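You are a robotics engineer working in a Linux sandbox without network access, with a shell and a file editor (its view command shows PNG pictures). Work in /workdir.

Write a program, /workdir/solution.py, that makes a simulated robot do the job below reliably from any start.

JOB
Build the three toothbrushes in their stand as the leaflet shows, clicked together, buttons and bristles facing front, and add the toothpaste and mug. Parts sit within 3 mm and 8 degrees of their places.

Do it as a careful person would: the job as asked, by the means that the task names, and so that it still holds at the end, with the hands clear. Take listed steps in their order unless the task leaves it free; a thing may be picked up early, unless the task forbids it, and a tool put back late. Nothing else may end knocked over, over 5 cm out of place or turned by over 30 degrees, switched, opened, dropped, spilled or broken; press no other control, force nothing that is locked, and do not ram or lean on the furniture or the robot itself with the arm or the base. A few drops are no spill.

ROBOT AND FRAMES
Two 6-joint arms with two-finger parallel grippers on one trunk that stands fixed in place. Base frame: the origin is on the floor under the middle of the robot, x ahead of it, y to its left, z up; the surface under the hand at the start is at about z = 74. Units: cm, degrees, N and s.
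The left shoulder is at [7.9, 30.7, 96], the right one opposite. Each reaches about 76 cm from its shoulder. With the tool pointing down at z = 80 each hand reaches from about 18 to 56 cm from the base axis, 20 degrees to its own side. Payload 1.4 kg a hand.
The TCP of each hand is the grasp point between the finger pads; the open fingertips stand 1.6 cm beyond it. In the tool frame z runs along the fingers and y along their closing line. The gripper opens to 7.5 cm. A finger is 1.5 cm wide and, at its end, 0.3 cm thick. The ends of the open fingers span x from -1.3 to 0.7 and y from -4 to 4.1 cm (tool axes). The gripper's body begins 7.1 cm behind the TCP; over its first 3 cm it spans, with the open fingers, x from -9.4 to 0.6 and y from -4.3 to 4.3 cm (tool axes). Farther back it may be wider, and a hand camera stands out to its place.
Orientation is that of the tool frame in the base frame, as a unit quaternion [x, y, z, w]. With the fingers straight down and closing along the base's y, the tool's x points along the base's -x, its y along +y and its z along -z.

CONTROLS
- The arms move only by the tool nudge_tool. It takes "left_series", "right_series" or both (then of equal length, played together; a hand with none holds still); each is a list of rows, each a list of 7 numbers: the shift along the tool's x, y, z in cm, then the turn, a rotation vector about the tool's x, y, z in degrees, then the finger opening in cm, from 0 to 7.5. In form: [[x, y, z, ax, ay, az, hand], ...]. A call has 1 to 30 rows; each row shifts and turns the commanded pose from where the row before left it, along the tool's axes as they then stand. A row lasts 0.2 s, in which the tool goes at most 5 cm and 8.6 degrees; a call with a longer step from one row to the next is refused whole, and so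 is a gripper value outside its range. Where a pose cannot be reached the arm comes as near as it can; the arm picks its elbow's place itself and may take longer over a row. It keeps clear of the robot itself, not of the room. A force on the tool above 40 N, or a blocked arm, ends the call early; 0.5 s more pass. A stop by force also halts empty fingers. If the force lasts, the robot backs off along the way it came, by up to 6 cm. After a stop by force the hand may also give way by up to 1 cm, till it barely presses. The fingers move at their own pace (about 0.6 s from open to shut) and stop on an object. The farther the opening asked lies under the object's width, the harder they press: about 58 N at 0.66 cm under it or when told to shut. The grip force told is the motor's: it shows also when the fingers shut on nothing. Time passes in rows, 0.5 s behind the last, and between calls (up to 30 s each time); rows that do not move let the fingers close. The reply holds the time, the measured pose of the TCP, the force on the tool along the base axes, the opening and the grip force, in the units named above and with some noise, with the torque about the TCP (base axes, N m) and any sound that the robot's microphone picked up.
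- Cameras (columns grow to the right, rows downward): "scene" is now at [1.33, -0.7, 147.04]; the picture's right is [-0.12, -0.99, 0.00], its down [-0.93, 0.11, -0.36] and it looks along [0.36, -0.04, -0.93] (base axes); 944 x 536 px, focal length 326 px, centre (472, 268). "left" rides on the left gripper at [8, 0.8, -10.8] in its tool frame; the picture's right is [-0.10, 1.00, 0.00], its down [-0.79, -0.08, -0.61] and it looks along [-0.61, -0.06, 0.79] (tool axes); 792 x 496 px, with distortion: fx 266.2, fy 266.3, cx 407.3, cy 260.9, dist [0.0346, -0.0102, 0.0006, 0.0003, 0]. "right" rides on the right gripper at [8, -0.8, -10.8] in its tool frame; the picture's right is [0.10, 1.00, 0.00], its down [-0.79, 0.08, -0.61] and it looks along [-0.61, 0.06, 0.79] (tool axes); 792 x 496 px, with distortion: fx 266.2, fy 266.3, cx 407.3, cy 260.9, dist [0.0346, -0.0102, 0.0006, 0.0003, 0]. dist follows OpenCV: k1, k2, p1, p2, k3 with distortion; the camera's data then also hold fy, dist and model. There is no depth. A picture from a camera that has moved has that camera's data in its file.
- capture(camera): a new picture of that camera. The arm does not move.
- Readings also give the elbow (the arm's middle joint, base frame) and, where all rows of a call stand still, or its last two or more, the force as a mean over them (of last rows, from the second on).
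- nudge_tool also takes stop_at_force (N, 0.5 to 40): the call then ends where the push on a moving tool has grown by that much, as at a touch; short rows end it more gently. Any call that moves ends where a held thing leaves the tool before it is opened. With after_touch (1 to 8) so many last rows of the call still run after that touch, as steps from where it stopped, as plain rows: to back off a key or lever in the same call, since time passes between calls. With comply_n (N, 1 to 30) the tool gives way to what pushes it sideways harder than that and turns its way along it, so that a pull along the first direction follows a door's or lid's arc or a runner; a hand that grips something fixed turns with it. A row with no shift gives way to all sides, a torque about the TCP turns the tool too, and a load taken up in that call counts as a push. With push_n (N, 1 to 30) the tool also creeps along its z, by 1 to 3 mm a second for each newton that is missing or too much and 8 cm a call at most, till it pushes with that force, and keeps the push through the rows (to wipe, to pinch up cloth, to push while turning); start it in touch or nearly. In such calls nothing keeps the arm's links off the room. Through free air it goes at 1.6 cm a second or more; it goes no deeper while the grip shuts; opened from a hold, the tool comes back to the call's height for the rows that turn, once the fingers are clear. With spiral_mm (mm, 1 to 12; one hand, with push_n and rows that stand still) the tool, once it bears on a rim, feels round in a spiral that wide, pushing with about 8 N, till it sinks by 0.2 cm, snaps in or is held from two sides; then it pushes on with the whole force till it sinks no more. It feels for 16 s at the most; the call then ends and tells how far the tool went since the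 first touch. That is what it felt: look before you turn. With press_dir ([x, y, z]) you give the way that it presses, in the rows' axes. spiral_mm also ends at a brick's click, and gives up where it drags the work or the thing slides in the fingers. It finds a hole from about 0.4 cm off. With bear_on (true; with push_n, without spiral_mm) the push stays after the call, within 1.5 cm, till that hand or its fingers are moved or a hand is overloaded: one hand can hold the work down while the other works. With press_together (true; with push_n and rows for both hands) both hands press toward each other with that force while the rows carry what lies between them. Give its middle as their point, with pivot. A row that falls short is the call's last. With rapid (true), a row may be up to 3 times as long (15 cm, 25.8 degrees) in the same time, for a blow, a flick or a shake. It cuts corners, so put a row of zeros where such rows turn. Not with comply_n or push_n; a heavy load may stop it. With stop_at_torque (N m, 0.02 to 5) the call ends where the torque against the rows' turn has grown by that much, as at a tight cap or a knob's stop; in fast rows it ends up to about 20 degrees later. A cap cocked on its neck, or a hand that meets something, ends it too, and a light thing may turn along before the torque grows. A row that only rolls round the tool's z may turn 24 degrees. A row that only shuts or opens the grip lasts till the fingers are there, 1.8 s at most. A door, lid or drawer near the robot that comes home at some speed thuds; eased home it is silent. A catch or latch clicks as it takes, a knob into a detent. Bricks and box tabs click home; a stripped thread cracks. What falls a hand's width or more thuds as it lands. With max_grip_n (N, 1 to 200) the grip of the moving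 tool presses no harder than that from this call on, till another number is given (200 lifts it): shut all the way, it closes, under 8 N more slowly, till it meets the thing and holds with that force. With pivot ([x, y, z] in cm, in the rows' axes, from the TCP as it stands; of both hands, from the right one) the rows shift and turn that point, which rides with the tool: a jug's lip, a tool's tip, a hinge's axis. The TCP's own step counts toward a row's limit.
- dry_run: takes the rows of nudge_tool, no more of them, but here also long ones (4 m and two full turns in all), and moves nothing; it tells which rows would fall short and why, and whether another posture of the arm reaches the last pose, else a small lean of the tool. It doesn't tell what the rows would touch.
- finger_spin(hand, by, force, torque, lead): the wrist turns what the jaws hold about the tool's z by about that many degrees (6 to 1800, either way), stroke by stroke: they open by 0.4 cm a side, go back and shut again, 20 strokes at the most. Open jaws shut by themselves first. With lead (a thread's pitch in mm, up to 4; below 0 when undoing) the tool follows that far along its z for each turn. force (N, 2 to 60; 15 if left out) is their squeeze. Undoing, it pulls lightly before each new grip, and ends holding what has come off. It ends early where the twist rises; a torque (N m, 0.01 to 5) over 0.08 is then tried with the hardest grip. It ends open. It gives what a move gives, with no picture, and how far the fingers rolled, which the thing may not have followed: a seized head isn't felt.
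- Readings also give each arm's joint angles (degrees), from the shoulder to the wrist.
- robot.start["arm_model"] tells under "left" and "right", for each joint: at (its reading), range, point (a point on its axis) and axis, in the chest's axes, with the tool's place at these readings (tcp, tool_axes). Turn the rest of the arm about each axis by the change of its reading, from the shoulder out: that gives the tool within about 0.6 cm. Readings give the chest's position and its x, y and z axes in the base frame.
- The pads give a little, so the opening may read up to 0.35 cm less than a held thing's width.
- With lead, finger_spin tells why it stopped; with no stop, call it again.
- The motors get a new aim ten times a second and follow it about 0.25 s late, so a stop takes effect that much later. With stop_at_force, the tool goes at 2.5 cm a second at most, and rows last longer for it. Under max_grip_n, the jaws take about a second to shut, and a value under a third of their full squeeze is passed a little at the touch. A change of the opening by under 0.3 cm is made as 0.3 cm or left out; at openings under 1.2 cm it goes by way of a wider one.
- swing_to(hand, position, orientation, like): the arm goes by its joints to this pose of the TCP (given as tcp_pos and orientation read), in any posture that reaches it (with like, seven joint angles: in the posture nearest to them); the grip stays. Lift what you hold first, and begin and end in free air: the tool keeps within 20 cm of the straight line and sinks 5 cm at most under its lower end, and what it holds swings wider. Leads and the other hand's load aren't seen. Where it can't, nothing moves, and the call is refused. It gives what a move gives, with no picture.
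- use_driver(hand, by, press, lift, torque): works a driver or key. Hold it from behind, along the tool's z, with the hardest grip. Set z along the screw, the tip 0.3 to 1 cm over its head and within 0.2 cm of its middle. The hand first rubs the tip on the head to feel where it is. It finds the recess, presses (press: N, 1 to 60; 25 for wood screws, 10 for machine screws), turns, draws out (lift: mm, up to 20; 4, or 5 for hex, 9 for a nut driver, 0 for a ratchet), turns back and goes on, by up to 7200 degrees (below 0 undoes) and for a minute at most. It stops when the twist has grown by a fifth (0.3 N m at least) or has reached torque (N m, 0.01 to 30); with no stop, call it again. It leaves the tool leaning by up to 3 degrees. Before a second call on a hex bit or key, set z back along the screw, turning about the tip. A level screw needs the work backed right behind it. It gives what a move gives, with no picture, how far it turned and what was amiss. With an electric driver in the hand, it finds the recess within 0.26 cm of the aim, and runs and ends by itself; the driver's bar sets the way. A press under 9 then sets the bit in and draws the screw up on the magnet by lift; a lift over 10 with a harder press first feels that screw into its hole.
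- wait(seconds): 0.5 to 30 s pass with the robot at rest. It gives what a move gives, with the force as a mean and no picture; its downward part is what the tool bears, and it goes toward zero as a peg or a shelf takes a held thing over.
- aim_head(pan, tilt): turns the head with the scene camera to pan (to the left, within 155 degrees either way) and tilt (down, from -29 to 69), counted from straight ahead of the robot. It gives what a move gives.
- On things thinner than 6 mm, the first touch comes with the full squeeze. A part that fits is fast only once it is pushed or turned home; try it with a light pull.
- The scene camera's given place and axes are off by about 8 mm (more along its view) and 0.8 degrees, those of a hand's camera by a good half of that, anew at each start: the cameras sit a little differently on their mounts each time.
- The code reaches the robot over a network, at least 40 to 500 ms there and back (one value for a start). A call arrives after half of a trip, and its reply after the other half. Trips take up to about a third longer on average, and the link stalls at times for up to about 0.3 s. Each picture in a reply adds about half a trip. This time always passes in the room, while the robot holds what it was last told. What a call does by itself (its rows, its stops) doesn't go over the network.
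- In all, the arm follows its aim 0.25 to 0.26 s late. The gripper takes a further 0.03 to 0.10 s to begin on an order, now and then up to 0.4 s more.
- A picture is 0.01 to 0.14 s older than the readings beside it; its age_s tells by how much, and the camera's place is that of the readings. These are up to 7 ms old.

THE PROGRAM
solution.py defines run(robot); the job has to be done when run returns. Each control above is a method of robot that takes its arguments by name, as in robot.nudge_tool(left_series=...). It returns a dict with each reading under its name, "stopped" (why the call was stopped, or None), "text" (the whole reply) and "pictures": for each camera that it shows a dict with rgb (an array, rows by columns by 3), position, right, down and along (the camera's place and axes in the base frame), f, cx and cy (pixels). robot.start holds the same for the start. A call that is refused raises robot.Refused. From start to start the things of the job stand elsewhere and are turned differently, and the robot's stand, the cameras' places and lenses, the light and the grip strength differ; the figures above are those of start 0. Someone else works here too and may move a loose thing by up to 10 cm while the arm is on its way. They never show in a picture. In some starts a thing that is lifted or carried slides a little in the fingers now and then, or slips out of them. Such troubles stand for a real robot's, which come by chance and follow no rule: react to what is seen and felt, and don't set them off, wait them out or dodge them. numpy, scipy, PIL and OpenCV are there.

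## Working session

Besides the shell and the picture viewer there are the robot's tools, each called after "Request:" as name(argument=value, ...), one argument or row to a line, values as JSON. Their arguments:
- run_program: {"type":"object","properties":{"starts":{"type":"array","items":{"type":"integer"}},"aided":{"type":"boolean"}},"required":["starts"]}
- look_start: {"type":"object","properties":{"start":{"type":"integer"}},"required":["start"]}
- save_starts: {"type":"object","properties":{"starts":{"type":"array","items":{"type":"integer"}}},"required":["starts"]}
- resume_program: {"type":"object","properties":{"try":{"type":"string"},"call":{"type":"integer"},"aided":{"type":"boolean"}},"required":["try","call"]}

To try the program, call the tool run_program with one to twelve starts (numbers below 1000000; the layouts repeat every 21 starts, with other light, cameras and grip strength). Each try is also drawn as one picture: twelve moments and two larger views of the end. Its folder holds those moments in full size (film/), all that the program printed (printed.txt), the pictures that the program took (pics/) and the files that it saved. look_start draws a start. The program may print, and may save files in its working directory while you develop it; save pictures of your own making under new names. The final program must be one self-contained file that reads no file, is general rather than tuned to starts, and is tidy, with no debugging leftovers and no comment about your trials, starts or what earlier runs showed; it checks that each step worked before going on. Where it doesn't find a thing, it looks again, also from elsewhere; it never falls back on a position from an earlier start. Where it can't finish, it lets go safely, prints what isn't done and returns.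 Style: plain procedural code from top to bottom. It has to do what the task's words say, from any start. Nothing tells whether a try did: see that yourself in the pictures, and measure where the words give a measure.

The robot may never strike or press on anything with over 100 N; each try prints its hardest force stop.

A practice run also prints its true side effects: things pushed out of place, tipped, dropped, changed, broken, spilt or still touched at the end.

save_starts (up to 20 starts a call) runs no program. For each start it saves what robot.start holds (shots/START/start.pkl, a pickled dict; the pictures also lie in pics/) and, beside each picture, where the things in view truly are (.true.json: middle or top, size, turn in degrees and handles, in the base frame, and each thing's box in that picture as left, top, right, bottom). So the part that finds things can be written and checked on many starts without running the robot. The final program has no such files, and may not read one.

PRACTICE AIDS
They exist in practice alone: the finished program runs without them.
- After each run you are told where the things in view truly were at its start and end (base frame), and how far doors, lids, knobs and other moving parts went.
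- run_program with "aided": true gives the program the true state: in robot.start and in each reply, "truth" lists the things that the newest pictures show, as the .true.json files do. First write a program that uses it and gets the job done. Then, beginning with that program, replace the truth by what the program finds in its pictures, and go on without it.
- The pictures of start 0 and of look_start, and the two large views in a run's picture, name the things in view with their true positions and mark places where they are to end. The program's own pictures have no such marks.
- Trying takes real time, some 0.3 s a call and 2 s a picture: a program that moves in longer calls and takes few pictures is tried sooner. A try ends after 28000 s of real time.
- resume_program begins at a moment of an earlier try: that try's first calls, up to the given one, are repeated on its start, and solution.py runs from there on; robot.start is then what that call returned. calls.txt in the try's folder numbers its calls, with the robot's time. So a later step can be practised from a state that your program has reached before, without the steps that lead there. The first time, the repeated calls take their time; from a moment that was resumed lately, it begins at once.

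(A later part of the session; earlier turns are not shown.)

```bash
cd /workdir/dev; cat src/60_plan.py src/70_sight.py src/80_work.py
```

```text
# ---------------------------------------------------------------- planning

def hand_balls(opening):
    """Balls (x, y, z, radius) that fill the hand and its camera, in the tool frame."""
    balls = []
    for z, back, thickness, count in ((1.3, -1.0, 0.6, 2), (0.4, -1.7, 0.6, 3), (-0.6, -2.5, 0.7, 3),
                                      (-1.8, -3.8, 1.2, 4), (-3.2, -5.2, 2.0, 4), (-4.7, -6.8, 2.5, 4),
                                      (-6.3, -8.5, 2.7, 5)):
        for share in np.linspace(0, 1, count):
            radius = max(thickness * (1 - 0.45 * share) / 2, 0.3)
            x = (0.55 - radius) * (1 - share) + (back + radius) * share
            balls += [(x, side * (opening / 2 + radius), z, radius) for side in (1, -1)]
    balls += [(x, y, -8.8, 1.9) for x in (-7.8, -5.5, -3.3, -1.0) for y in (-3.1, -1, 1, 3.1)]
    balls += [(-4.4, 0, z, 3.4) for z in (-12.5, -16, -19.5)]
    return np.array(balls + [(8, 0, -10.9, 2.3), (5.5, 0, -12, 1.6), (3, 0, -12.8, 1.5), (0.5, 0, -13, 1.5)])


def load_balls(arm):
    thing, held = arm["load"]
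    x, y, length, radius = SIZES[thing["kind"]]
    radius += max(x, y)
    heights = np.linspace(radius * 0.6, length - radius * 0.6, 7)
    return np.c_[carry(held, np.outer(heights, [0, 0, 1])), np.full(7, radius)]


def clearance(arm, joints, balls, things):
    """For each set of joint readings, how far the arm stays from the table, the trunk and the things."""
    elbow, knuckle, wrist, tool = base_error(arm, arm["model"]) @ links(arm["hand"], joints + arm["model"][:6])
    limbs = [knuckle + share * (elbow - knuckle) for share in (0, 0.2, 0.4)] + [(knuckle + wrist) / 2]
    points = np.concatenate([carry(tool @ motion(arm["model"][12:]), balls[:, :3]),
                             np.stack(limbs, 1)[..., :3, 3]], axis=1)
    gaps = np.minimum(points[..., 2] - TABLE, norm(points[..., :2], axis=-1) - TRUNK_RADIUS)
    for thing in things:
        gaps = np.minimum(gaps, gap_to(thing, points))
    return (gaps - np.r_[balls[:, 3], [4.5] * 4]).min(1)


def raised(joints, degrees):
    """The arm swung up from the shoulder, the hand keeping its pitch as far as it can."""
    return np.clip(joints + degrees * np.array([0, -1, 0, 1, 0, 0]), JOINT_RANGE[0] + 2, JOINT_RANGE[1] - 2)


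def route(world, arm, goal, opening):
    """The corners of the lowest way to a set of joint readings that keeps clear of everything."""
    balls = hand_balls(max(opening, arm["width"]))
    things = others(world)
    if arm["load"]:
        balls, things = np.r_[balls, load_balls(arm)], others(world, arm["load"][0])
    lifts = (0, 4, 8, 13, 19, 26, 34, 44)
    best = (-np.inf, None)
    for first, last in sorted(((a, b) for a in lifts for b in lifts), key=sum):
        corners = [raised(arm["joints"], first), raised(goal, last), goal]
        path = np.r_[[arm["joints"]], fill_in(arm["hand"], [arm["joints"], *corners], 1.5)]
        gaps = clearance(arm, path, balls, things)
        places = links(arm["hand"], path)[3][:, :3, 3]
        wanted = np.minimum(gaps[0] + 0.3 * norm(places[:, :2] - places[0, :2], axis=1),
                            gaps[-1] + 0.3 * norm(places[:, :2] - places[-1, :2], axis=1))
        spare = (gaps - np.minimum(wanted, 3.0)).min()
        if spare > -0.4:
            return corners
        if spare > best[0]:
            best = (spare, corners)
    return best[1]


def grip_opening(kind, turn):
    """How wide the fingers open around a part when the hand comes at it from this turn."""
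    if kind == "tube":
        return 3.0 + 3.0 * abs(np.sin(np.radians(turn)))
    return min(GRIPS[kind][1] + 1.8, 7.3)


def hover_height(kind):
    """How far over its grip the hand is clear of a standing part."""
    return SIZES[kind][2] - GRIPS[kind][0] + 2.5


def grip_turns(kind):
    """The hand's headings, counted from a part's own x axis, from which the part can be held."""
    if kind == "tube":
        return np.array([0, 180, 80, 90, 100, -80, -90, -100])
    if kind == "head":
        return np.array([-90, 90])
    return np.arange(-180, 180, 15)


def grip_costs(world, thing, poses, turns, rise):
    """How awkward it is to hold a part at poses, by (pose, arm, turn, pitch); infinite if impossible."""
    height = GRIPS[thing["kind"]][0]
    tools = poses[:, None, None] @ hand_pose([0, 0, height], turns[:, None], PITCHES)
    openings = np.array([grip_opening(thing["kind"], turn) for turn in turns]).round()
    costs = np.full((len(poses), 2, len(turns), len(PITCHES)), np.inf)
    for number, arm in enumerate(world["arms"].values()):
        joints = joints_for(arm, tools)
        room = np.minimum(joint_room(joints), joint_room(joints_for(arm, shift([0, 0, rise]) @ tools)))
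        gaps = np.full(room.shape, -1.0)
        for opening in set(openings):
            chosen = (room > 3) & (openings == opening)[:, None]
            gaps[chosen] = clearance(arm, joints[chosen], hand_balls(opening), others(world, thing))
        cost = (3 * np.maximum(1.5 - gaps, 0) ** 2 + 3 * np.maximum(1 - room / 16, 0) ** 2
                + ((PITCHES - 20) / 28) ** 2 + (joints[..., 4] / 70) ** 2 + (joints[..., 5] / 130) ** 2)
        costs[:, number] = np.where(gaps > 0.1, cost, np.inf)
    return costs


def seat_of(world, thing, stand=None):
    """The pose in which a part is to end."""
    hole = {"mug": MUG_HOLE, "tube": TUBE_HOLE}.get(thing["kind"]) or BRUSH_HOLES[thing["hole"]]
    return (world["stand"]["pose"] if stand is None else stand) @ shift([*hole, SEATS[thing["kind"]][0]])


def free_spots(world, thing):
    """Places on the table where a part can be set down, well away from everything."""
    places = table_grid((26, 63), (-48, 49), 4.0).reshape(-1, 3)
    gaps = np.min([gap_to(other, places + [0, 0, 0.5]) for other in others(world, thing)], axis=0)
    return places[on_table(world, places, 6) & (gaps > SIZES[thing["kind"]][3] + 3.5)]


def plan_leg(world, thing):
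    """The cheapest next carry of an upright part: to its seat, or to a spot for a new grip.

    Returns a dict with the arm, the hand's turn and pitch, the pose to go to and the cost, or None.
    """
    kind = thing["kind"]
    turns, seat = grip_turns(kind), seat_of(world, thing)
    spins = np.arange(0, 360, TURN_PERIOD.get(kind, 15))
    take = grip_costs(world, thing, thing["pose"][None], turns, hover_height(kind))[0]
    goals = seat @ spin(2, spins)
    lift = LET_GO.get(kind, 0)
    put = grip_costs(world, thing, shift([0, 0, lift]) @ goals, turns, SEATS[kind][1] - lift + 2)
    seats = len(goals)
    if (take + put).min() > RELAY_COST + 1 and len(free_spots(world, thing)):
        spots = upright(free_spots(world, thing)[:, None], np.arange(0, 360, 15)).reshape(-1, 4, 4)
        rest = grip_costs(world, thing, spots, turns, hover_height(kind))
        onward = put.min(0)
        for _ in range(2):
            stay = (rest + onward).min((1, 2, 3), keepdims=True) + RELAY_COST
            onward = np.minimum(onward, (rest + stay).min(0))
        goals, put = np.r_[goals, spots], np.r_[put, rest + stay]
    total = take + put
    goal, arm, turn, pitch = np.unravel_index(total.argmin(), total.shape)
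    if np.isinf(total.min()):
        return None
    return dict(arm=list(world["arms"].values())[arm], turn=turns[turn], pitch=PITCHES[pitch],
                goal=goals[goal], final=goal < seats, cost=total.min())
# ---------------------------------------------------------------- the hands' cameras

def travel(world, arm, goal, opening=None, settle=False):
    """Moves to a set of joint readings, over whatever is in the way."""
    opening = arm["opening"] if opening is None else opening
    return glide(arm, route(world, arm, goal, opening), 3.0 if arm["load"] else 4.0, opening, settle)


def park(world, arm):
    if abs(arm["joints"] - PARKED[arm["hand"]]).max() > 4:
        travel(world, arm, PARKED[arm["hand"]])


def look(arm):
    """A picture of a hand's camera, placed by the arm's model."""
    picture = arm["robot"].capture(camera=arm["hand"])["pictures"][arm["hand"]]
    arm["joints"] = solve_joints(arm["hand"], camera_pose(picture) @ inv(arm["told_mount"]))
    view = make_view(picture, tool_at(arm) @ arm["mount"])
    view.update(wood=arm["wood"], tool=tool_at(arm), hand=[(tool_at(arm), hand_shape(arm["width"]))])
    return view


def camera_spread(arm, joints):
    """How unsure the model leaves the camera's pose, along the camera's axes."""
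    camera = tool_at(arm, joints) @ arm["mount"]
    rows = slopes(lambda model: step_between(camera, tool_at(arm, joints, model) @ arm["mount"]), arm["model"])[1]
    return np.sqrt(((rows @ arm["doubt"]) * rows).sum(-1))


def see_stand(world, arm, view, blockers=()):
    """Fits the stand to a hand's picture. Each good fit is kept for the arm's model."""
    stand = world["stand"]
    blockers = [*view["hand"], *blockers, *as_blockers(thing for thing in world["parts"] if thing["pose"] is not None)]
    spread = 1.5 * camera_spread(arm, arm["joints"]) + np.repeat([0.3, 0.5], 3)
    search = spread[:2].max() + np.radians(spread[3:5].max()) * norm(stand["pose"][:3, 3] - view["pose"][:3, 3])
    best = dict(share=0)
    for depth, roll in ((0, 0), (0, 1), (0, -1), (1, 0), (-1, 0), (1, 1), (-1, -1), (1, -1), (-1, 1)):
        guess = view["pose"] @ motion(spread * [0, 0, depth, 0, 0, roll]) @ inv(view["pose"]) @ stand["pose"]
        seen = fit(view, stand["shape"], guess, spread, search, blockers, view["pose"])
        best = max(best, seen, key=lambda result: result["share"])
        if best["share"] > 0.72:
            break
    if best["share"] < 0.5 or best["count"] < 40:
        return None
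    scatter = inv(best["firm"] + np.diag(0.1 / spread ** 2)) + np.diag(np.repeat([0.06, 0.12], 3) ** 2)
    camera = stand["pose"] @ inv(best["pose"]) @ view["pose"]
    arm["sights"].append((arm["joints"], camera, np.linalg.cholesky(inv(scatter)).T))
    return best["pose"]


def refit_model(arm):
    """Fits the arm's errors to all the pictures of the stand that its camera has taken."""
    joints, cameras, weights = map(np.array, zip(*arm["sights"]))

    def misses(model):
        steps = step_between(cameras, tool_at(arm, joints, model) @ arm["mount"])
        return np.r_[np.einsum("nij,nj->ni", weights, steps).ravel(), model / MODEL_SPREAD]

    solution = least_squares(misses, arm["model"], loss="soft_l1", f_scale=2)
    arm["model"], arm["doubt"] = solution.x, inv(solution.jac.T @ solution.jac)


def refit_mount(arm, views):
    """Finds where the camera sits on the hand, from the fingers in its pictures."""
    for search in (1.3, 0):
        firm, pull = np.diag([6.0] * 3), 6.0 * (arm["mount"] - arm["told_mount"])[:3, 3]
        for view in views:
            seen = fit(dict(view, pose=arm["mount"]), view["hand"][0][1], np.eye(4), [1] * 3 + [0.001] * 3, search)
            if seen["share"] > 0.7:
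                firm, pull = firm + seen["firm"][:3, :3], pull + seen["firm"][:3, :3] @ seen["pose"][:3, 3]
        arm["mount"] = shift(-np.linalg.solve(firm, pull)) @ arm["mount"]


def outlooks(arm, target, points):
    """Joint readings, over the arm's part of the table, at which its camera has the points in view."""
    side = SIDE[arm["hand"]]
    heading, reach, height, turn, pitch = np.reshape(np.meshgrid(
        range(-60, 21, 16), (26, 34, 42, 50, 58), (88, 94, 100, 106), (-40, -20, 0, 20, 40), (0, 15, 30, 45)), (5, -1))
    angle = np.radians(side * heading)
    places = np.c_[ARM_BASE[arm["hand"]][:2] + reach[:, None] * np.c_[np.cos(angle), np.sin(angle)], height]
    tools = hand_pose(places, np.degrees(np.arctan2(*(target[:2] - places[:, :2]).T[::-1])) + turn, pitch)
    local = carry(inv(tools @ arm["mount"]), points)
    across, down = np.moveaxis(local[..., :2] / np.maximum(local[..., 2:], 0.01), -1, 0)
    in_view = (abs(across) < 1.2) & (down > -0.8) & (down < -0.05 + 0.3 * np.maximum(abs(across) - 0.3, 0))
    joints = joints_for(arm, tools)
    chosen = (joint_room(joints) > 12) & (abs(joints[:, 0]) < 62) & (in_view.mean(1) > 0.75)
    return joints[chosen], norm(local[chosen], axis=-1).mean(1)


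def calibrate(world, arm):
    """Looks at the stand from several sides, to learn where this arm's hand and camera truly are."""
    stand, views, woods = world["stand"]["pose"], [], []
    points = carry(stand, box(np.linspace(-16, 16, 5), (-4, 4), (STAND_TOP,)))
    for number in range(12):
        joints, distances = outlooks(arm, stand[:3, 3], points)
        spread = camera_spread(arm, joints)
        doubt = norm(spread * np.repeat([1, 0.25], 3), axis=1)
        spare = clearance(arm, joints, hand_balls(7.5), others(world)) - 2.5 - 1.5 * doubt
        worth = np.log(doubt) - distances / (50 if arm["sights"] else 10) + 3 * np.minimum(spare, 0)
        for view in views:
            worth -= np.exp(-(norm(joints - view["joints"], axis=1) / 25) ** 2)
        travel(world, arm, joints[worth.argmax()], (5.5, 2.5)[number % 2])
        view = look(arm)
        woods.append(wood_colour(view))
        view["joints"], view["wood"] = arm["joints"], np.nanmedian(woods, axis=0)
        arm["wood"] = view["wood"]
        views.append(view)
        if see_stand(world, arm, view) is not None:
            refit_model(arm)
        if len(arm["sights"]) >= 7:
            break
    if len(arm["sights"]) < 4:
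        return False
    refit_mount(arm, views)
    refit_model(arm)
    return True
# ---------------------------------------------------------------- picking and placing

def see_part(world, view, thing, pose, spread, search):
    blockers = [*view["hand"], *as_blockers(others(world, thing))]
    return fit(view, thing["shape"], pose, spread, search, blockers)


def see_load(arm, view):
    """Measures how the part sits in the hand."""
    thing, held = arm["load"]
    pose = view["tool"] @ held
    frame = upright(view["tool"][:3, 3], yaw_of(view["tool"] @ FINGERS_DOWN))
    blockers = [*view["hand"], (view["tool"], shadow_shape(arm["width"]))]
    seen = fit(view, thing["shape"], pose, [0.15, 0.1, 0.15, 0.6, 0.8, 2], 0.5, blockers, frame)
    return seen


def see_seat(world, arm, view, goal):
    """Where a seat is as this picture shows it, by the stand around it."""
    thing, held = arm["load"]
    stand = world["stand"]
    blockers = [*view["hand"], (view["tool"] @ held, thing["shape"]), *as_blockers(others(world, thing, stand))]
    seen = fit(view, stand["shape"], stand["pose"], [0.3, 0.3, 0.3, 0.4, 0.4, 0.4], 0.8, blockers, view["tool"])
    return seen["pose"] @ inv(stand["pose"]) @ goal, seen
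```

```bash
cd /workdir/dev; cat e3.py log.py lg.py; cat t20.py; ls ../runs; ls ..
```

```text
def tr(kind,p):
    nm={'sleeve':'battery sleeve','battery':'toothbrush battery','motor':'motor unit','head':'brush head','tube':'toothpaste tube','mug':'tooth mug'}[kind]
    T=TRUTH[0] or [];s=[t for t in T if t['name']=='toothbrush stand'];c=[t for t in T if t['name']==nm]
    if s: TS[0]=upright([*s[0]['centre'][:2],74],s[0]['yaw'])
    if not c: return 'unseen'
    G=TS[0]@inv(W[0]['stand']['pose']);p=G@p
    t=min(c,key=lambda t:norm(t['centre']-p[:3,3]-[0,0,3]))
    return f"true {carry(inv(p),[t['centre']])[0][:2]} foot {t['foot_top_z'][0]} tilt {t['tilt']} yaw {wrap(t['yaw']-yaw_of(p)):.0f}"
TS=[None]
def leg_test(world,thing,leg,shake):
    arm,kind=leg['arm'],thing['kind'];height,width,force=GRIPS[kind];R=world['robot']
    grip=hand_pose([0,0,height],leg['turn'],leg['pitch']);up=lambda z:shift([0,0,z])
    note('==',kind,thing.get('hole'),arm['hand'],'turn',leg['turn'],'pitch',leg['pitch'],'final',leg['final'],'call',R.n)
    travel(world,arm,joints_for(arm,up(hover_height(kind))@thing['pose']@grip),grip_opening(kind,leg['turn']),True)
    pose=thing['pose'];ref=None
    for z,spread,search in((1.5,[1,1,.3,.3,.3,8],2.5),(0,[.3,.3,.3,.3,.3,4],.5),(None,[.3,.3,.3,.3,.3,4],.5)):
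        v=look(arm);s=see_part(world,v,thing,pose,spread,search)
        if ref is None: ref=s['pose']
        F=upright(ref[:3,3],yaw_of(v['tool']@FINGERS_DOWN))
        note('  see',round(s['share'],2),s['count'],(inv(F)@s['pose'])[:3,3],'moved',step_between(pose,s['pose']))
        if z is not None: pose=s['pose'];slide(arm,up(z)@pose@grip)
    set_fingers(arm,0,force);held=inv(tool_at(arm))@pose;off=carry(held,[[0,0,height]])[0];held[1,3]-=off[1];arm['load']=(thing,held)
    def inhand(v,tag):
        s=see_load(arm,v);F=upright(v['tool'][:3,3],yaw_of(v['tool']@FINGERS_DOWN))
        note('  ',tag,round(s['share'],2),s['count'],'foot',F[:3,:3].T@(s['pose']-v['tool']@held)[:3,3],'rot',step_between(F,s['pose']@inv(v['tool']@held)@F)[3:]);return inv(v['tool'])@s['pose']
    note('  width',arm['width'],'off',off);inhand(look(arm),'gripped');note('  ',tr(kind,pose))
    slide(arm,up(2.5)@tool_at(arm),1.0,False)
    depth=SEATS[kind][1] if leg['final'] else 0;goal=leg['goal']
    travel(world,arm,joints_for(arm,up(depth+1.6)@goal@inv(held)),settle=True)
    def measure(tag):
        v=look(arm);h=inhand(v,tag)
        seat,s=see_seat(world,arm,v,goal) if leg['final'] else (goal,dict(share=0,count=0))
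        F=upright(seat[:3,3],yaw_of(v['tool']@FINGERS_DOWN));miss=(inv(F)@v['tool']@h)[:3,3]-[0,0,depth]
        note('     seat',round(s['share'],2),s['count'],(seat-goal)[:3,3],'MISS',miss,tr(kind,goal));return h,seat,miss,F
    for attempt in range(4):
        for k in range(4):
            h,seat,miss,F=measure('hover')
            if abs(miss[2]-.45)<.2 and norm(miss[:2])<(.045 if leg['final'] else .3) or k==3: break
            slide(arm,up(depth+.45)@seat@inv(h))
        t0=tool_at(arm);goalt=up(depth-(.7 if leg['final'] else .35))@seat@inv(h);r=sink(arm,goalt,shake)
        short=F[:3,:3].T@(tool_at(arm)-goalt)[:3,3];note('  SINK short',short,'force',r[arm['hand']+'_wrist_force'])
        h2,seat2,miss,F=measure('sunk')
        if short[2]<.35 or not leg['final']: break
        slide(arm,up(1.3)@t0@np.eye(4) if 0 else up(.5)@t0)
    if leg['final']:
        goalt=up(LET_GO.get(kind,-.3)-depth-miss[2])@tool_at(arm);r=sink(arm,goalt,shake);note('  DOWN short',F[:3,:3].T@(tool_at(arm)-goalt)[:3,3]);measure('down')
        if kind in('motor','head'):
            base=arm['aim'];t0=tool_at(arm);q0=arm['joints'];last=0
            for f in(5,10,15,20,26,32):
                r=play(arm,[base+give(arm,x) for x in np.linspace(last,f,6)[1:]]+[base+give(arm,f)]*2);last=f
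                note('  PUSH',f,F[:3,:3].T@(tool_at(arm)-t0)[:3,3],'dq',arm['joints']-q0,'F',r[arm['hand']+'_wrist_force'])
                if 'click' in r['text'].lower() or r['stopped']: break
            measure('pushed')
            if not r['stopped']: play(arm,[base+give(arm,x) for x in np.linspace(last,0,8)[1:]])
    play(arm,[arm['aim']]*3,grip_opening(kind,leg['turn']));arm['load']=None;thing['pose']=goal;thing['placed']=leg['final']
    slide(arm,up(3)@tool_at(arm),1.5,False);look(arm);note('  END',tr(kind,goal))
def run(robot):
    world=new_world(robot);world['arms']={h:new_arm(robot,h) for h in SIDE}
    for h in SIDE: glide(world['arms'][h],[PARKED[h]])
    robot.aim_head(pan=0,tilt=55)
    first_survey(world,scene_view(world));tr('mug',np.eye(4))
    for h,arm in world['arms'].items():
        ok=calibrate(world,arm);note(h,ok,arm['model'],(arm['mount']-arm['told_mount'])[:3,3]);park(world,arm)
    for n,thing in enumerate(world['parts']):
        if thing.get('hole')=='teal': continue
        for k in range(3):
            leg=plan_leg(world,thing)
            for a in world['arms'].values():
                if a is not leg['arm']: park(world,a)
            leg_test(world,thing,leg,1.5)
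            if leg['final']: break
    for a in world['arms'].values(): park(world,a)
# ---- development logging
import pickle as _pk, time as _tm, sys as _sys, traceback as _tb
np.set_printoptions(precision=2,suppress=True,linewidth=200)
LOG=[];TRUTH=[None];_F=open('notes.txt','w');_T0=_tm.time()
def note(*a): print(*a,file=_F,flush=True)
class Spy:
    def __init__(s,r): s.r=r;s.start=r.start;s.Refused=r.Refused;s.n=0;s.k=-1
    def __getattr__(s,k):
        f=getattr(s.r,k)
        def g(**kw):
            r=f(**kw);s.n+=1
            if k=='capture':
                s.k+=1;TRUTH[0]=r.get('truth');s.pic=r['pictures'][kw['camera']]
                if kw['camera']=='scene' and not hasattr(s,'saved') and TRUTH[0]: s.saved=1;_pk.dump(dict(pic=s.pic,truth=TRUTH[0]),open('scene.pkl','wb'))
            else:
                s.last=r
                extra=[l for l in r['text'].split('\n') if l and not l.startswith(('t:','left_','right_','chest','head','left joints','right joints'))]
                if extra or r['stopped']: note('   #',s.n,'TEXT',extra,r['stopped'])
            return r
        return g
_look=look
def look(arm):
    q=arm['joints'];v=_look(arm);R=arm['robot'];fr=_sys._getframe(1)
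    LOG.append(dict(n=R.n,k=R.k,where=fr.f_code.co_name,hand=arm['hand'],pic={k:x for k,x in R.pic.items() if k!='rgb'},truth=TRUTH[0],read=q,
       arm={k:arm[k] for k in('hand','joints','aim','width','opening','mount','told_mount','model','doubt','wood')},load=arm['load'] and (arm['load'][0]['kind'],arm['load'][0]['colour'],arm['load'][1].copy()),
       things=[(t['kind'],t['colour'],None if t['pose'] is None else t['pose'].copy(),t['placed']) for t in W[0]['things']],fits=[]))
    v['n']=R.n;return v
_fit=fit
def fit(view,shape,pose,spread,search=0.0,blockers=(),frame=None):
    r=_fit(view,shape,pose,spread,search,blockers,frame)
    if LOG and view.get('n')==LOG[-1]['n']: LOG[-1]['fits'].append(dict(by=_sys._getframe(1).f_code.co_name,prior=pose,**{k:r[k] for k in('pose','share','count','found','strain') if k in r},**({'line':dict(pixels=r['line']['pixels'].astype(np.float32))} if 'line' in r else {})))
    return r
W=[None];_nw=new_world
def new_world(robot): W[0]=_nw(robot);return W[0]
_run=run
def run(robot):
    try: _run(Spy(robot))
    except Exception: note(_tb.format_exc());print(_tb.format_exc()[-600:])
    finally:
        note('real',round(_tm.time()-_T0),'cpu',round(_tm.process_time()));_pk.dump(LOG,open('log.pkl','wb'))
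from dv import *
import os
def load(d):
    d=glob.glob(f'/workdir/runs/*{d}*')[-1] if not os.path.isdir(d) else d
    L=pickle.load(open(d+'/log.pkl','rb'))
    for e in L: e['dir']=d
    return L
def view_of(e):
    f=sorted((f for f in glob.glob(e['dir']+'/pics/*.png') if '/000_' not in f),key=lambda f:int(os.path.basename(f).split('_')[0]))[e['k']];rgb=cv2.imread(f)[:,:,::-1]
    a=e['arm'];v=make_view(dict(e['pic'],rgb=rgb),tool_at(a)@a['mount']);v.update(wood=a['wood'],tool=tool_at(a),hand=[(tool_at(a),hand_shape(a['width']))]);return v
def show(es,cols=6,size=330,pick=lambda e:e['fits'],pad=15):
    sheet([draw(view_of(e),pick(e),pad,size,f"{e['n']} {e['where']} "+' '.join(f"{f['share']:.2f}" for f in pick(e))) for e in es],cols)
from dv import *
import types,warnings;warnings.simplefilter('ignore')
def truth_world(s):
    S=pickle.load(open(f'../shots/{s}/start.pkl','rb'));R=types.SimpleNamespace(start=S);w=new_world(R);w['arms']={h:new_arm(R,h) for h in SIDE}
    f=[f for f in glob.glob('../runs/*/scene.pkl') if int(f.split('start')[1].split('/')[0])%21==s]
    if not f: return
    D=pickle.load(open(f[0],'rb'));v=make_view(D['pic'],camera_pose(D['pic']));v['wood']=wood_colour(v);first_survey(w,v)
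    ts=[t for t in D['truth'] if t['name']=='toothbrush stand'][0];G=tpose(ts)@inv(w['stand']['pose'])
    for t in w['things']:
        if t['pose'] is not None: t['pose']=G@t['pose']
    for t in w['parts']:
        if t['pose'] is None: t['pose']=upright([68.4,37.8,74])
    return w
if __name__=='__main__':
  for s in map(int,sys.argv[1:]):
    w=truth_world(s)
    if w is None: continue
    out=[];t0=time.time()
    for kinds in(['sleeve'],['battery'],['motor'],['head'],['mug'],['tube']):
        todo=[t for t in w['parts'] if t['kind'] in kinds]
        for t in todo:
            o=t['kind'][:2]+':'
            for k in range(4):
                L=plan_leg(w,t)
                if L is None: o+='NONE';t['pose']=seat_of(w,t);break
                o+=f"{L['arm']['hand'][0].upper()}{L['pitch']}";t['pose']=L['goal']
                if k==0: c=L['cost']
                if L['final']: o+=f'({c:.0f})';break
            out.append(o)
    print(s,f'{time.time()-t0:.0f}s',' '.join(out))
002_start1
004_start0
005_start10
005_start15
005_start4
006_start10
007_start10
008_start14
008_start33
008_start57
009_start14
009_start57
010_start21
010_start22
010_start23
010_start24
010_start25
010_start26
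010_start27
010_start28
010_start29
010_start30
010_start31
011_start32
011_start34
011_start38
012_start24
012_start39
dev
pics
runs
shots
solution.py
start0
```

```bash
cd /workdir/runs/012_start39; ls; sed -n 1,120p notes.txt | cut -c1-190
```

```text
calls.txt
film
film.png
log.pkl
notes.txt
pics
printed.txt
solution.py
left True [ 0.54  1.    0.09  0.04 -0.22  1.75  0.97 -0.59 -0.24  0.02 -1.06  0.04  0.1  -0.   -0.21  0.01  0.04 -0.03] [-0.15  0.48 -0.56]
right True [ 0.15  0.72  1.09  0.78  1.19  1.58  2.37 -0.82 -0.16 -0.1  -1.27  0.01  0.14 -0.11 -0.19 -0.08  0.09 -0.02] [-1.26 -0.04  1.36]
== sleeve purple left turn 15 pitch 30 final True call 34
  see 0.95 123 [0. 0. 0.] moved [ 0.13  0.15  0.07  0.02 -0.05  0.99]
  see 0.96 132 [-0.02  0.02  0.03] moved [-0.03  0.01  0.03 -0.02 -0.04  0.1 ]
  see 0.91 133 [-0.03 -0.01  0.05] moved [ 0.   -0.03  0.03  0.1  -0.09  1.92]
  width 2.28 off [-0.08  0.05  0.01]
   gripped 1.0 63 foot [-0.05 -0.01  0.  ] rot [ 0.07  0.04 -0.04]
   true [ 0.07 -0.27] foot 74.0 tilt 0 yaw 41
   hover 0.99 66 foot [-0.16  0.01  0.08] rot [ 0.13 -0.29  0.08]
     seat 0.88 399 [0.13 0.06 0.  ] MISS [-0.15 -0.14  2.14] true [-0.03 -0.19] foot 78.9 tilt 1 yaw 41
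   hover 1.0 59 foot [-0.02 -0.01 -0.06] rot [-0.17  0.68 -0.13]
     seat 0.87 402 [0.13 0.06 0.03] MISS [ 0.31 -0.06  0.34] true [0.27 0.07] foot 77.2 tilt 0 yaw 41
   hover 0.91 50 foot [ 0.04 -0.02 -0.1 ] rot [-0.39  0.29 -0.46]
     seat 0.86 392 [0.1  0.01 0.04] MISS [ 0.08 -0.02  0.37] true [-0.02 -0.04] foot 77.3 tilt 1 yaw 41
   hover 0.98 59 foot [-0.03 -0.01 -0.05] rot [-0.05  0.71 -0.15]
     seat 0.87 394 [ 0.07 -0.01  0.04] MISS [-0.   -0.    0.56] true [-0.02 -0.04] foot 77.4 tilt 1 yaw 42
  SINK short [-0.08 -0.01  0.04] force [0.9, 0.7, -0.8]
   sunk 0.85 45 foot [ 0.11 -0.02  0.26] rot [ 0.01 -0.03  0.3 ]
     seat 0.86 388 [0.08 0.06 0.02] MISS [ 0.15 -0.09 -0.33] true [-0.1  -0.11] foot 76.2 tilt 1 yaw 41
  DOWN short [-0.04  0.04  0.03]
   down 0.33 20 foot [-0.03 -0.03  0.  ] rot [-0.04 -0.22  0.01]
     seat 0.88 398 [0.09 0.03 0.02] MISS [ 0.05 -0.05 -1.83] true [-0.02 -0.04] foot 75.0 tilt 1 yaw 41
  END true [-0.02 -0.04] foot 74.8 tilt 0 yaw 41
== sleeve orange left turn -15 pitch 37 final True call 58
  see 0.95 124 [0. 0. 0.] moved [ 0.21  0.14  0.29 -0.05 -0.01  2.05]
  see 0.84 118 [-0.03 -0.11 -0.03] moved [-0.06 -0.1  -0.03 -0.03 -0.07 -0.14]
  see 0.76 112 [-0.03 -0.06 -0.01] moved [ 0.02  0.05  0.02  0.19 -0.1  -1.53]
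  width 2.26 off [0.13 0.05 0.14]
   gripped 1.0 67 foot [-0.09  0.01  0.24] rot [0.15 0.18 0.24]
   true [-0.05 -0.39] foot 74.2 tilt 0 yaw -130
   hover 1.0 64 foot [-0.15  0.01  0.24] rot [ 0.24  0.96 -0.04]
     seat 0.86 261 [ 0.07 -0.03  0.09] MISS [ 0.49 -0.12  2.51] true [ 0.4  -0.27] foot 79.3 tilt 1 yaw -131
   hover 0.59 33 foot [ 0.07 -0.07  0.15] rot [-1.1  -0.2   0.03]
     seat 0.87 302 [ 0.08 -0.03  0.08] MISS [0.05 0.11 0.21] true [-0.17  0.24] foot 77.1 tilt 1 yaw -130
   hover 0.81 46 foot [ 0.03 -0.01  0.15] rot [-0.06 -0.13  0.09]
     seat 0.86 290 [ 0.06 -0.05  0.07] MISS [ 0.07 -0.09  0.55] true [-0.13 -0.08] foot 77.4 tilt 1 yaw -131
   hover 0.82 47 foot [ 0.05 -0.02  0.14] rot [-0.31 -0.2   0.18]
     seat 0.86 296 [ 0.06 -0.02  0.06] MISS [-0.07  0.1   0.43] true [-0.26  0.19] foot 77.3 tilt 0 yaw -130
  SINK short [-0.01 -0.13  0.23] force [0.5, 1.2, -0.4]
   sunk 0.44 23 foot [ 0.33 -0.21  0.21] rot [-1.21 -0.44 -0.34]
     seat 0.87 308 [ 0.03 -0.05  0.07] MISS [ 0.37 -0.23 -0.39] true [-0.13 -0.08] foot 76.4 tilt 1 yaw -131
  DOWN short [-0.04  0.05 -0.1 ]
   down 0.18 10 foot [0.1  0.13 0.08] rot [ 0.31 -0.16 -0.03]
     seat 0.87 316 [0.12 0.02 0.09] MISS [ 0.19  0.09 -1.85] true [-0.04 -0.04] foot 75.1 tilt 1 yaw -131
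  END true [-0.04 -0.04] foot 74.8 tilt 0 yaw -129
== battery purple left turn 60 pitch 20 final True call 82
  see 0.93 69 [0. 0. 0.] moved [-0.1   0.21 -0.06  0.08  0.1   2.22]
  see 0.95 78 [0.03 0.02 0.02] moved [-0.    0.03  0.02 -0.12  0.01  2.38]
  see 0.93 85 [ 0.06  0.02 -0.  ] moved [ 0.01  0.03 -0.02  0.01  0.17 -0.21]
  width 1.24 off [-0.12 -0.02 -0.06]
   gripped 1.0 44 foot [-0.01  0.   -0.04] rot [0.3  0.49 0.2 ]
   true [ 0.27 -0.15] foot 74.0 tilt 0 yaw -138
   hover 0.91 40 foot [-0.02  0.05 -0.01] rot [0.41 0.01 0.31]
     seat 0.86 327 [0.14 0.07 0.01] MISS [0.27 0.14 1.71] true [0.04 0.25] foot 81.2 tilt 0 yaw -138
   hover 0.85 39 foot [-0.08  0.05  0.03] rot [0.28 0.26 0.18]
     seat 0.86 322 [ 0.06  0.02 -0.01] MISS [-0.1   0.03  0.64] true [ 0.02 -0.05] foot 80.1 tilt 1 yaw -137
   hover 0.87 40 foot [-0.09  0.05  0.03] rot [0.11 0.39 0.19]
     seat 0.86 326 [ 0.09  0.02 -0.  ] MISS [-0.04 -0.02  0.34] true [0.03 0.05] foot 79.8 tilt 0 yaw -138
   hover 0.8 35 foot [ 0.01  0.05 -0.06] rot [-0.04  0.45 -0.09]
     seat 0.85 319 [ 0.06 -0.01 -0.01] MISS [0.25 0.07 0.46] true [0.04 0.25] foot 80.0 tilt 0 yaw -137
  SINK short [-0.12  0.   -0.17] force [-0.2, -0.4, -0.7]
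   sunk 0.73 24 foot [0.11 0.03 0.52] rot [ 0.16 -0.08  0.11]
     seat 0.86 329 [ 0.08  0.01 -0.  ] MISS [ 0.05 -0.02 -0.3 ] true [ 0.01 -0.15] foot 78.7 tilt 0 yaw -137
  DOWN short [ 0.06 -0.05  0.25]
   down 0.23 11 foot [-0.07  0.05  0.03] rot [0.37 0.03 0.18]
     seat 0.85 336 [ 0.06  0.01 -0.01] MISS [ 0.02 -0.02 -2.2 ] true [0.13 0.05] foot 77.3 tilt 1 yaw -137
  END true [0.03 0.05] foot 75.2 tilt 0 yaw -140
== battery orange left turn -30 pitch 30 final True call 107
  see 0.74 57 [0. 0. 0.] moved [ 0.12 -0.07  0.1   0.18 -0.19 -6.6 ]
  see 0.78 69 [-0.04  0.03 -0.01] moved [-0.02  0.05 -0.01 -0.05 -0.02 -0.15]
  see 0.58 56 [-0.03 -0.03  0.04] moved [-0.02 -0.06  0.05 -0.11  0.06 -0.16]
  width 1.26 off [-0.3   0.09 -0.23]
   gripped 0.84 36 foot [-0.06  0.01  0.06] rot [ 0.23 -0.01 -0.11]
   true [-0.14 -0.11] foot 74.0 tilt 1 yaw -76
   hover 0.71 29 foot [ 0.01 -0.01  0.06] rot [-0.12  0.11  0.09]
     seat 0.84 214 [ 0.05 -0.1   0.06] MISS [0.13 0.02 2.04] true [-0.06  0.07] foot 81.6 tilt 0 yaw -75
   hover 0.72 28 foot [ 0.15  0.   -0.07] rot [-0.04 -0.05 -0.13]
     seat 0.85 240 [ 0.12 -0.02  0.05] MISS [ 0.25 -0.07  0.46] true [-0.05 -0.03] foot 80.2 tilt 0 yaw -76
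   hover 0.74 29 foot [ 0.17  0.01 -0.11] rot [ 0.07 -0.22  0.03]
     seat 0.84 245 [0.11 0.01 0.07] MISS [0.03 0.06 0.25] true [-0.28  0.14] foot 80.0 tilt 0 yaw -75
   hover 0.77 30 foot [ 0.19  0.01 -0.13] rot [ 0.14 -0.23 -0.03]
     seat 0.84 245 [0.14 0.03 0.04] MISS [-0.01 -0.    0.48] true [-0.28  0.14] foot 80.2 tilt 0 yaw -76
  SINK short [-0.06 -0.21  0.06] force [-0.7, 1.0, -0.7]
   sunk 0.65 24 foot [0.23 0.01 0.15] rot [ 0.67 -0.3   0.  ]
     seat 0.86 265 [0.14 0.04 0.01] MISS [ 0.08 -0.01 -0.36] true [-0.28  0.14] foot 79.1 tilt 0 yaw -76
  DOWN short [ 0.06 -0.04  0.12]
   down 0.12 5 foot [0.13 0.06 0.02] rot [ 0.07 -0.1   0.06]
     seat 0.85 272 [ 0.07 -0.02  0.03] MISS [ 0.14  0.16 -1.99] true [-0.08  0.17] foot 77.6 tilt 0 yaw -75
  END true [ 0.05 -0.01] foot 75.2 tilt 0 yaw -64
== motor purple right turn 105 pitch 30 final True call 132
  see 0.94 133 [0. 0. 0.] moved [-0.18  0.1   0.09 -0.18 -0.19 -0.07]
  see 0.9 183 [0.02 0.05 0.  ] moved [-0.05  0.    0.    0.08 -0.02  0.3 ]
  see 0.89 186 [-0.08  0.04  0.01] moved [ 0.04 -0.09  0.01  0.1   0.04 -0.5 ]
  width 2.32 off [ 0.04  0.14 -0.1 ]
   gripped 0.99 96 foot [-0.03  0.07  0.02] rot [0.58 0.34 0.08]
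   true [ 0.04 -0.29] foot 74.8 tilt 1 yaw -1
   hover 0.99 95 foot [-0.03  0.08  0.05] rot [ 0.84 -0.18  0.36]
     seat 0.96 187 [0.14 0.06 0.11] MISS [-0.25  0.13  1.99] true [ 0.05 -0.14] foot 81.8 tilt 1 yaw 0
   hover 0.99 96 foot [-0.03  0.07  0.05] rot [ 0.75 -0.13  0.43]
     seat 0.95 199 [ 0.17 -0.    0.12] MISS [0.11 0.   0.35] true [-0.01  0.16] foot 80.2 tilt 0 yaw -1
   hover 0.98 95 foot [-0.02  0.07  0.05] rot [ 0.75 -0.1   0.45]
     seat 0.95 200 [ 0.18 -0.04  0.09] MISS [-0.03  0.02  0.62] true [0.01 0.06] foot 80.5 tilt 0 yaw 0
  SINK short [-0.09  0.03 -0.1 ] force [-0.8, -1.7, -1.5]
   sunk 0.84 81 foot [-0.01  0.09  0.02] rot [0.9  0.11 0.3 ]
     seat 0.94 236 [ 0.17 -0.06  0.13] MISS [-0.06  0.03 -0.87] true [ 0.03 -0.04] foot 79.0 tilt 0 yaw -1
  DOWN short [0.06 0.07 0.4 ]
   down 0.84 81 foot [-0.    0.09  0.03] rot [ 0.95 -0.12  0.37]
     seat 0.94 231 [ 0.16 -0.05  0.1 ] MISS [ 0.03  0.07 -0.94] true [-0.09  0.04] foot 78.9 tilt 0 yaw 0
  PUSH 5 [-0.05  0.01 -0.17] dq [ 0.01  0.11  0.17 -0.18  0.11 -0.01] F [0.2, 0.5, 6.7]
  PUSH 10 [-0.15  0.04 -0.34] dq [ 0.06  0.32  0.1  -0.06  0.28 -0.07] F [-0.5, -0.7, 10.4]
  PUSH 15 [-0.24  0.05 -0.48] dq [ 0.1   0.42  0.19 -0.06  0.38 -0.06] F [-1.2, -0.7, 15.2]
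  PUSH 20 [-0.38  0.07 -0.66] dq [ 0.18  0.69  0.02  0.27  0.49 -0.2 ] F [0.4, 0.0, 20.6]
   # 157 TEXT ['heard: snap'] None
  PUSH 26 [-0.6  -0.15 -1.1 ] dq [ 0.13  0.61  1.06 -0.28  0.69 -0.02] F [-0.8, -0.1, 25.9]
   # 158 TEXT ['stops so far: 1', 'stopped in row 7 (right hand): the arm was blocked; the commanded pose is now the measured one'] stopped in row 7 (right hand): the arm was blocked; the co
  PUSH 32 [-0.05  0.14 -0.24] dq [ 0.22  0.37 -0.12 -0.14 -0.22 -0.01] F [0.3, 1.2, 3.4]
   pushed 0.84 81 foot [-0.01  0.09  0.02] rot [0.93 0.14 0.42]
     seat 0.95 234 [ 0.08  0.01 -0.  ] MISS [ 0.07  0.08 -1.09] true [-0.09  0.04] foot 78.8 tilt 0 yaw 0
   # 160 TEXT ['stops so far: 1'] None
```

View /workdir/start0/pics/000_scene.png

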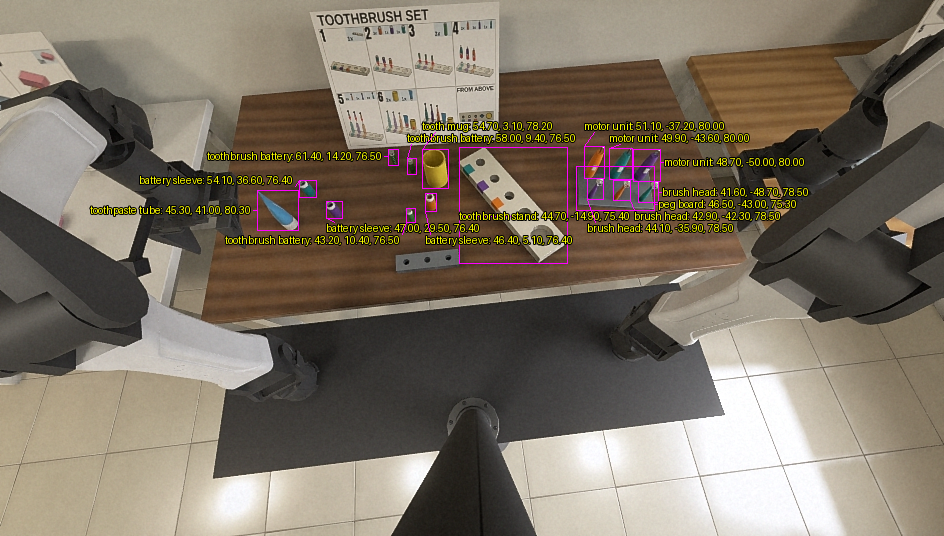

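```bash
cd /workdir/runs/012_start24; grep -n "^==" notes.txt; awk '/^== motor purple/,/^== motor orange/' notes.txt | cut -c1-170; awk '/^== head orange/,/^== mug/' notes.txt | cut -c1-170
```

```text
3:== sleeve purple left turn 0 pitch 30 final True call 34
25:== sleeve orange left turn -30 pitch 30 final True call 59
47:== battery purple left turn -30 pitch 20 final True call 83
69:== battery orange left turn -30 pitch 30 final True call 107
91:== motor purple right turn 105 pitch 30 final True call 132
123:== motor orange right turn -180 pitch 20 final True call 163
189:== head purple right turn 90 pitch 30 final True call 205
239:== head orange right turn 90 pitch 30 final True call 237
290:== mug None left turn -15 pitch 37 final True call 270
342:== tube None left turn -80 pitch 44 final True call 305
== motor purple right turn 105 pitch 30 final True call 132
  see 0.88 113 [0. 0. 0.] moved [-0.11 -0.15  0.05  0.05 -0.13  2.21]
  see 0.93 183 [-0.03  0.03  0.04] moved [-0.02 -0.04  0.04  0.02 -0.09 -0.1 ]
  see 0.94 187 [0.01 0.1  0.07] moved [-0.08  0.02  0.04  0.08  0.09  0.26]
  width 2.35 off [ 0.   -0.04 -0.09]
   gripped 0.98 93 foot [0.   0.01 0.02] rot [ 0.33 -0.24  0.04]
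   true [-0.13 -0.36] foot 74.8 tilt 0 yaw -2
   hover 0.93 88 foot [ 0.04  0.   -0.  ] rot [ 0.25 -0.29 -0.29]
     seat 0.81 191 [ 0.14 -0.06  0.11] MISS [ 0.04 -0.01  2.02] true [0.   0.08] foot 81.9 tilt 0 yaw -2
   hover 0.87 82 foot [ 0.04 -0.01 -0.07] rot [ 0.14  0.55 -0.95]
     seat 0.76 205 [ 0.11 -0.04  0.11] MISS [-0.03 -0.01  0.23] true [0.   0.08] foot 80.2 tilt 1 yaw -2
   hover 0.89 84 foot [ 0.03  0.   -0.05] rot [ 0.29  0.42 -0.67]
     seat 0.77 196 [ 0.11 -0.05  0.11] MISS [0.1  0.   0.67] true [0.   0.08] foot 80.6 tilt 1 yaw -1
   hover 0.95 89 foot [ 0.09  0.01 -0.06] rot [ 0.37 -0.   -1.  ]
     seat 0.77 206 [ 0.13 -0.07  0.1 ] MISS [-0.   -0.04  0.44] true [-0.01 -0.02] foot 80.4 tilt 0 yaw -2
  SINK short [0.21 0.13 0.34] force [0.3, 0.4, 0.7]
   sunk 0.96 90 foot [ 0.12  0.01 -0.06] rot [ 0.28 -0.28 -0.92]
     seat 0.79 214 [ 0.09 -0.06  0.1 ] MISS [ 0.32  0.12 -0.35] true [-0.18  0.2 ] foot 79.6 tilt 1 yaw -1
  DOWN short [0.12 0.07 0.98]
   down 0.96 90 foot [ 0.09  0.01 -0.07] rot [ 0.36  0.13 -0.88]
     seat 0.8 211 [0.   0.05 0.03] MISS [ 0.55  0.09 -0.35] true [-0.16  0.4 ] foot 79.6 tilt 1 yaw -1
  PUSH 5 [-0.11 -0.14 -0.15] dq [-0.11 -0.12  0.51 -0.24  0.    0.01] F [-1.3, -1.0, 7.5]
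  PUSH 10 [-0.14 -0.13 -0.29] dq [-0.01  0.09  0.41 -0.13 -0.23 -0.01] F [-0.1, -0.7, 13.4]
  PUSH 15 [-0.25 -0.12 -0.45] dq [ 0.02  0.2   0.5  -0.07 -0.17  0.06] F [-0.2, 0.6, 17.8]
  PUSH 20 [-0.47 -0.28 -0.81] dq [-0.04  0.71  0.14  0.77 -0.19  0.09] F [-1.3, -0.8, 22.3]
   # 159 TEXT ['stops so far: 1', 'stopped in row 7 (right hand): the arm was blocked; the commanded pose is now the measured one'] stopped in row 7 (right hand): the arm
  PUSH 26 [ 0.1  -0.08 -0.04] dq [ 0.05  0.01  0.2  -0.44 -0.56 -0.14] F [-1.3, -0.9, 3.4]
   pushed 0.95 89 foot [-0.01  0.01 -0.04] rot [ 0.36  0.88 -0.39]
     seat 0.78 198 [ 0.05 -0.02  0.01] MISS [ 0.56  0.08 -0.34] true [-0.24  0.51] foot 79.6 tilt 0 yaw -1
   # 161 TEXT ['stops so far: 1'] None
   # 162 TEXT ['stops so far: 1'] None
  END true [-1.44 12.95] foot 73.4 tilt 91 yaw -101
== motor orange right turn -180 pitch 20 final True call 163
== head orange right turn 90 pitch 30 final True call 237
   # 238 TEXT ['stops so far: 2'] None
   # 239 TEXT ['stops so far: 2'] None
  see 0.29 25 [-0.  0.  0.] moved [  0.23  -0.27   0.04   0.24  -0.92 -12.44]
   # 241 TEXT ['stops so far: 2'] None
  see 0.49 67 [-0.17  0.33  0.07] moved [-0.32 -0.17  0.08 -0.06  0.22  4.86]
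   # 243 TEXT ['stops so far: 2'] None
  see 0.48 62 [-0.5   0.29 -0.06] moved [ 0.05 -0.36 -0.13  0.04  0.19  1.2 ]
   # 245 TEXT ['stops so far: 2'] None
  width 1.15 off [-0.13  0.04 -0.01]
   gripped 0.44 17 foot [ 0.   -0.41 -0.11] rot [-0.66  0.06  0.08]
   true [ 0.07 -0.29] foot 74.8 tilt 1 yaw 8
   # 247 TEXT ['stops so far: 2'] None
   # 248 TEXT ['stops so far: 2'] None
   hover 0.49 19 foot [-0.02  0.01 -0.01] rot [ 0.48  0.05 -0.28]
     seat 0.9 205 [ 0.08 -0.01  0.04] MISS [-0.37  0.74  0.68] true [-0.6  -0.32] foot 89.8 tilt 2 yaw 8
   # 250 TEXT ['stops so far: 2'] None
   hover 0.5 19 foot [-0.01  0.01 -0.  ] rot [ 0.43  0.01 -0.14]
     seat 0.88 201 [ 0.17 -0.1   0.05] MISS [-0.05  0.12  0.44] true [-0.07 -0.08] foot 89.5 tilt 1 yaw 9
   # 252 TEXT ['stops so far: 2'] None
   hover 0.5 19 foot [-0.01  0.02 -0.02] rot [0.67 0.17 0.08]
     seat 0.88 178 [ 0.15 -0.08  0.06] MISS [ 0.11 -0.11  0.77] true [0.15 0.09] foot 89.9 tilt 1 yaw 8
   # 254 TEXT ['stops so far: 2'] None
   hover 0.5 19 foot [-0.01  0.01  0.  ] rot [ 0.7   0.02 -0.21]
     seat 0.88 202 [ 0.13 -0.08  0.05] MISS [-0.04  0.09  0.34] true [-0.07 -0.08] foot 89.4 tilt 1 yaw 8
   # 256 TEXT ['stops so far: 2'] None
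  SINK short [0.06 0.07 0.24] force [0.7, 1.7, 1.2]
   sunk 0.47 18 foot [-0.01  0.01 -0.02] rot [0.71 0.16 0.06]
     seat 0.87 209 [ 0.13 -0.09  0.05] MISS [ 0.09  0.09 -0.47] true [-0.06  0.02] foot 88.6 tilt 1 yaw 9
   # 258 TEXT ['stops so far: 2'] None
  DOWN short [0.6  0.27 1.58]
   down 0.5 19 foot [-0.02  0.02 -0.02] rot [0.69 0.11 0.34]
     seat 0.87 159 [ 0.16 -0.16 -0.06] MISS [ 0.79  0.45 -0.55] true [-0.28  0.65] foot 88.5 tilt 3 yaw 9
   # 260 TEXT ['stops so far: 2'] None
  PUSH 5 [-0.02 -0.11 -0.13] dq [-0.11 -0.06  0.35 -0.21  0.05 -0.06] F [0.1, -1.0, 9.1]
   # 261 TEXT ['stops so far: 2'] None
  PUSH 10 [-0.62 -0.4  -0.91] dq [-0.02  0.69  0.27  1.37 -0.08 -0.16] F [-0.9, -0.2, 12.3]
   # 262 TEXT ['stops so far: 2'] None
  PUSH 15 [-0.79 -0.41 -1.23] dq [-0.    0.75  0.76  1.17  0.12 -0.16] F [-2.2, 0.0, 16.8]
   # 263 TEXT ['heard: snap', 'stops so far: 2'] None
  PUSH 20 [-1.1  -0.57 -1.88] dq [-0.03  1.01  1.56  1.02  0.26 -0.22] F [-0.9, 0.2, 21.5]
   # 264 TEXT ['stops so far: 2'] None
  PUSH 26 [-1.17 -0.65 -2.48] dq [-0.09  1.84  1.34  1.28  0.34 -0.15] F [-1.1, -0.4, 27.8]
   # 265 TEXT ['stops so far: 3', 'stopped in row 6 (right hand): the arm was blocked; the commanded pose is now the measured one'] stopped in row 6 (right hand): the arm
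  PUSH 32 [-0.69 -0.32 -1.2 ] dq [ 0.09  0.48  1.35  0.24 -0.07 -0.26] F [-1.3, 0.1, 3.1]
   pushed 0.38 10 foot [0.24 0.02 0.37] rot [ 0.29 -0.27 -0.09]
     seat 0.83 224 [ 0.1  -0.05 -0.02] MISS [ 0.33 -0.08 -1.42] true [ 0.14 -0.  ] foot 87.3 tilt 1 yaw 9
   # 267 TEXT ['stops so far: 3'] None
   # 268 TEXT ['stops so far: 3'] None
  END true [ 0.02 -0.19] foot 87.3 tilt 1 yaw 9
   # 270 TEXT ['stops so far: 3'] None
== mug None left turn -15 pitch 37 final True call 270
```

```bash
cd /workdir/runs/012_start39; sed -n 1,8p calls.txt | cut -c1-250; tail -3 calls.txt | cut -c1-250; tail -2 notes.txt; cat printed.txt | tail -5; cat ../../dev/dv.py
```

```text
1 4.4 s nudge_tool
2 7.7 s nudge_tool
3 9.1 s aim_head
4 9.4 s capture
5 18.0 s nudge_tool
6 18.4 s capture
7 22.6 s nudge_tool
8 22.9 s capture
318 724.6 s nudge_tool
319 725.1 s capture
320 731.0 s nudge_tool
   # 320 TEXT ['stops so far: 4'] None
real 933 cpu 20
import pickle,glob,json,sys,time
from lib import *
np.set_printoptions(precision=2,suppress=True,linewidth=220)
def draw(view,results,pad=20,size=330,tag=''):
    px=np.concatenate([r['line']['pixels'] for r in results if 'line' in r]) if any('line' in r for r in results) else np.array([[300,200],[500,300]])
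    c=(px.min(0)+px.max(0))/2;half=(px.max(0)-px.min(0)).max()/2+pad;k=size/2/half
    g=(np.stack(np.meshgrid(np.arange(size),np.arange(size)),-1)-size/2)/k+c
    im=np.ascontiguousarray(cv2.remap(view['rgb'],g.astype(np.float32),None,cv2.INTER_CUBIC).clip(0,255).astype(np.uint8)[:,:,::-1])
    for r in results:
        if 'line' not in r: continue
        for u,f in zip(r['line']['pixels'],r['found']): cv2.circle(im,tuple((((u-c)*k+size/2)*16).astype(int)),12,(0,255,0) if f else (0,0,255),-1,cv2.LINE_AA,4)
    cv2.putText(im,tag,(3,13),0,.45,(255,255,0),1);return im
def sheet(ims,cols=6,name='a.png'):
    ims=list(ims)
    while len(ims)%cols: ims.append(np.zeros_like(ims[0]))
    cv2.imwrite('/workdir/dev/'+name,np.vstack([np.hstack(ims[i:i+cols]) for i in range(0,len(ims),cols)]))
KIND={'battery sleeve':'sleeve','toothbrush battery':'battery','motor unit':'motor','brush head':'head','toothpaste tube':'tube','tooth mug':'mug','peg board':'board','cell block':'block','toothbrush stand':'stand'}
def tpose(t): return upright([*t['centre'][:2],t['foot_top_z'][0]],t['yaw'])
```

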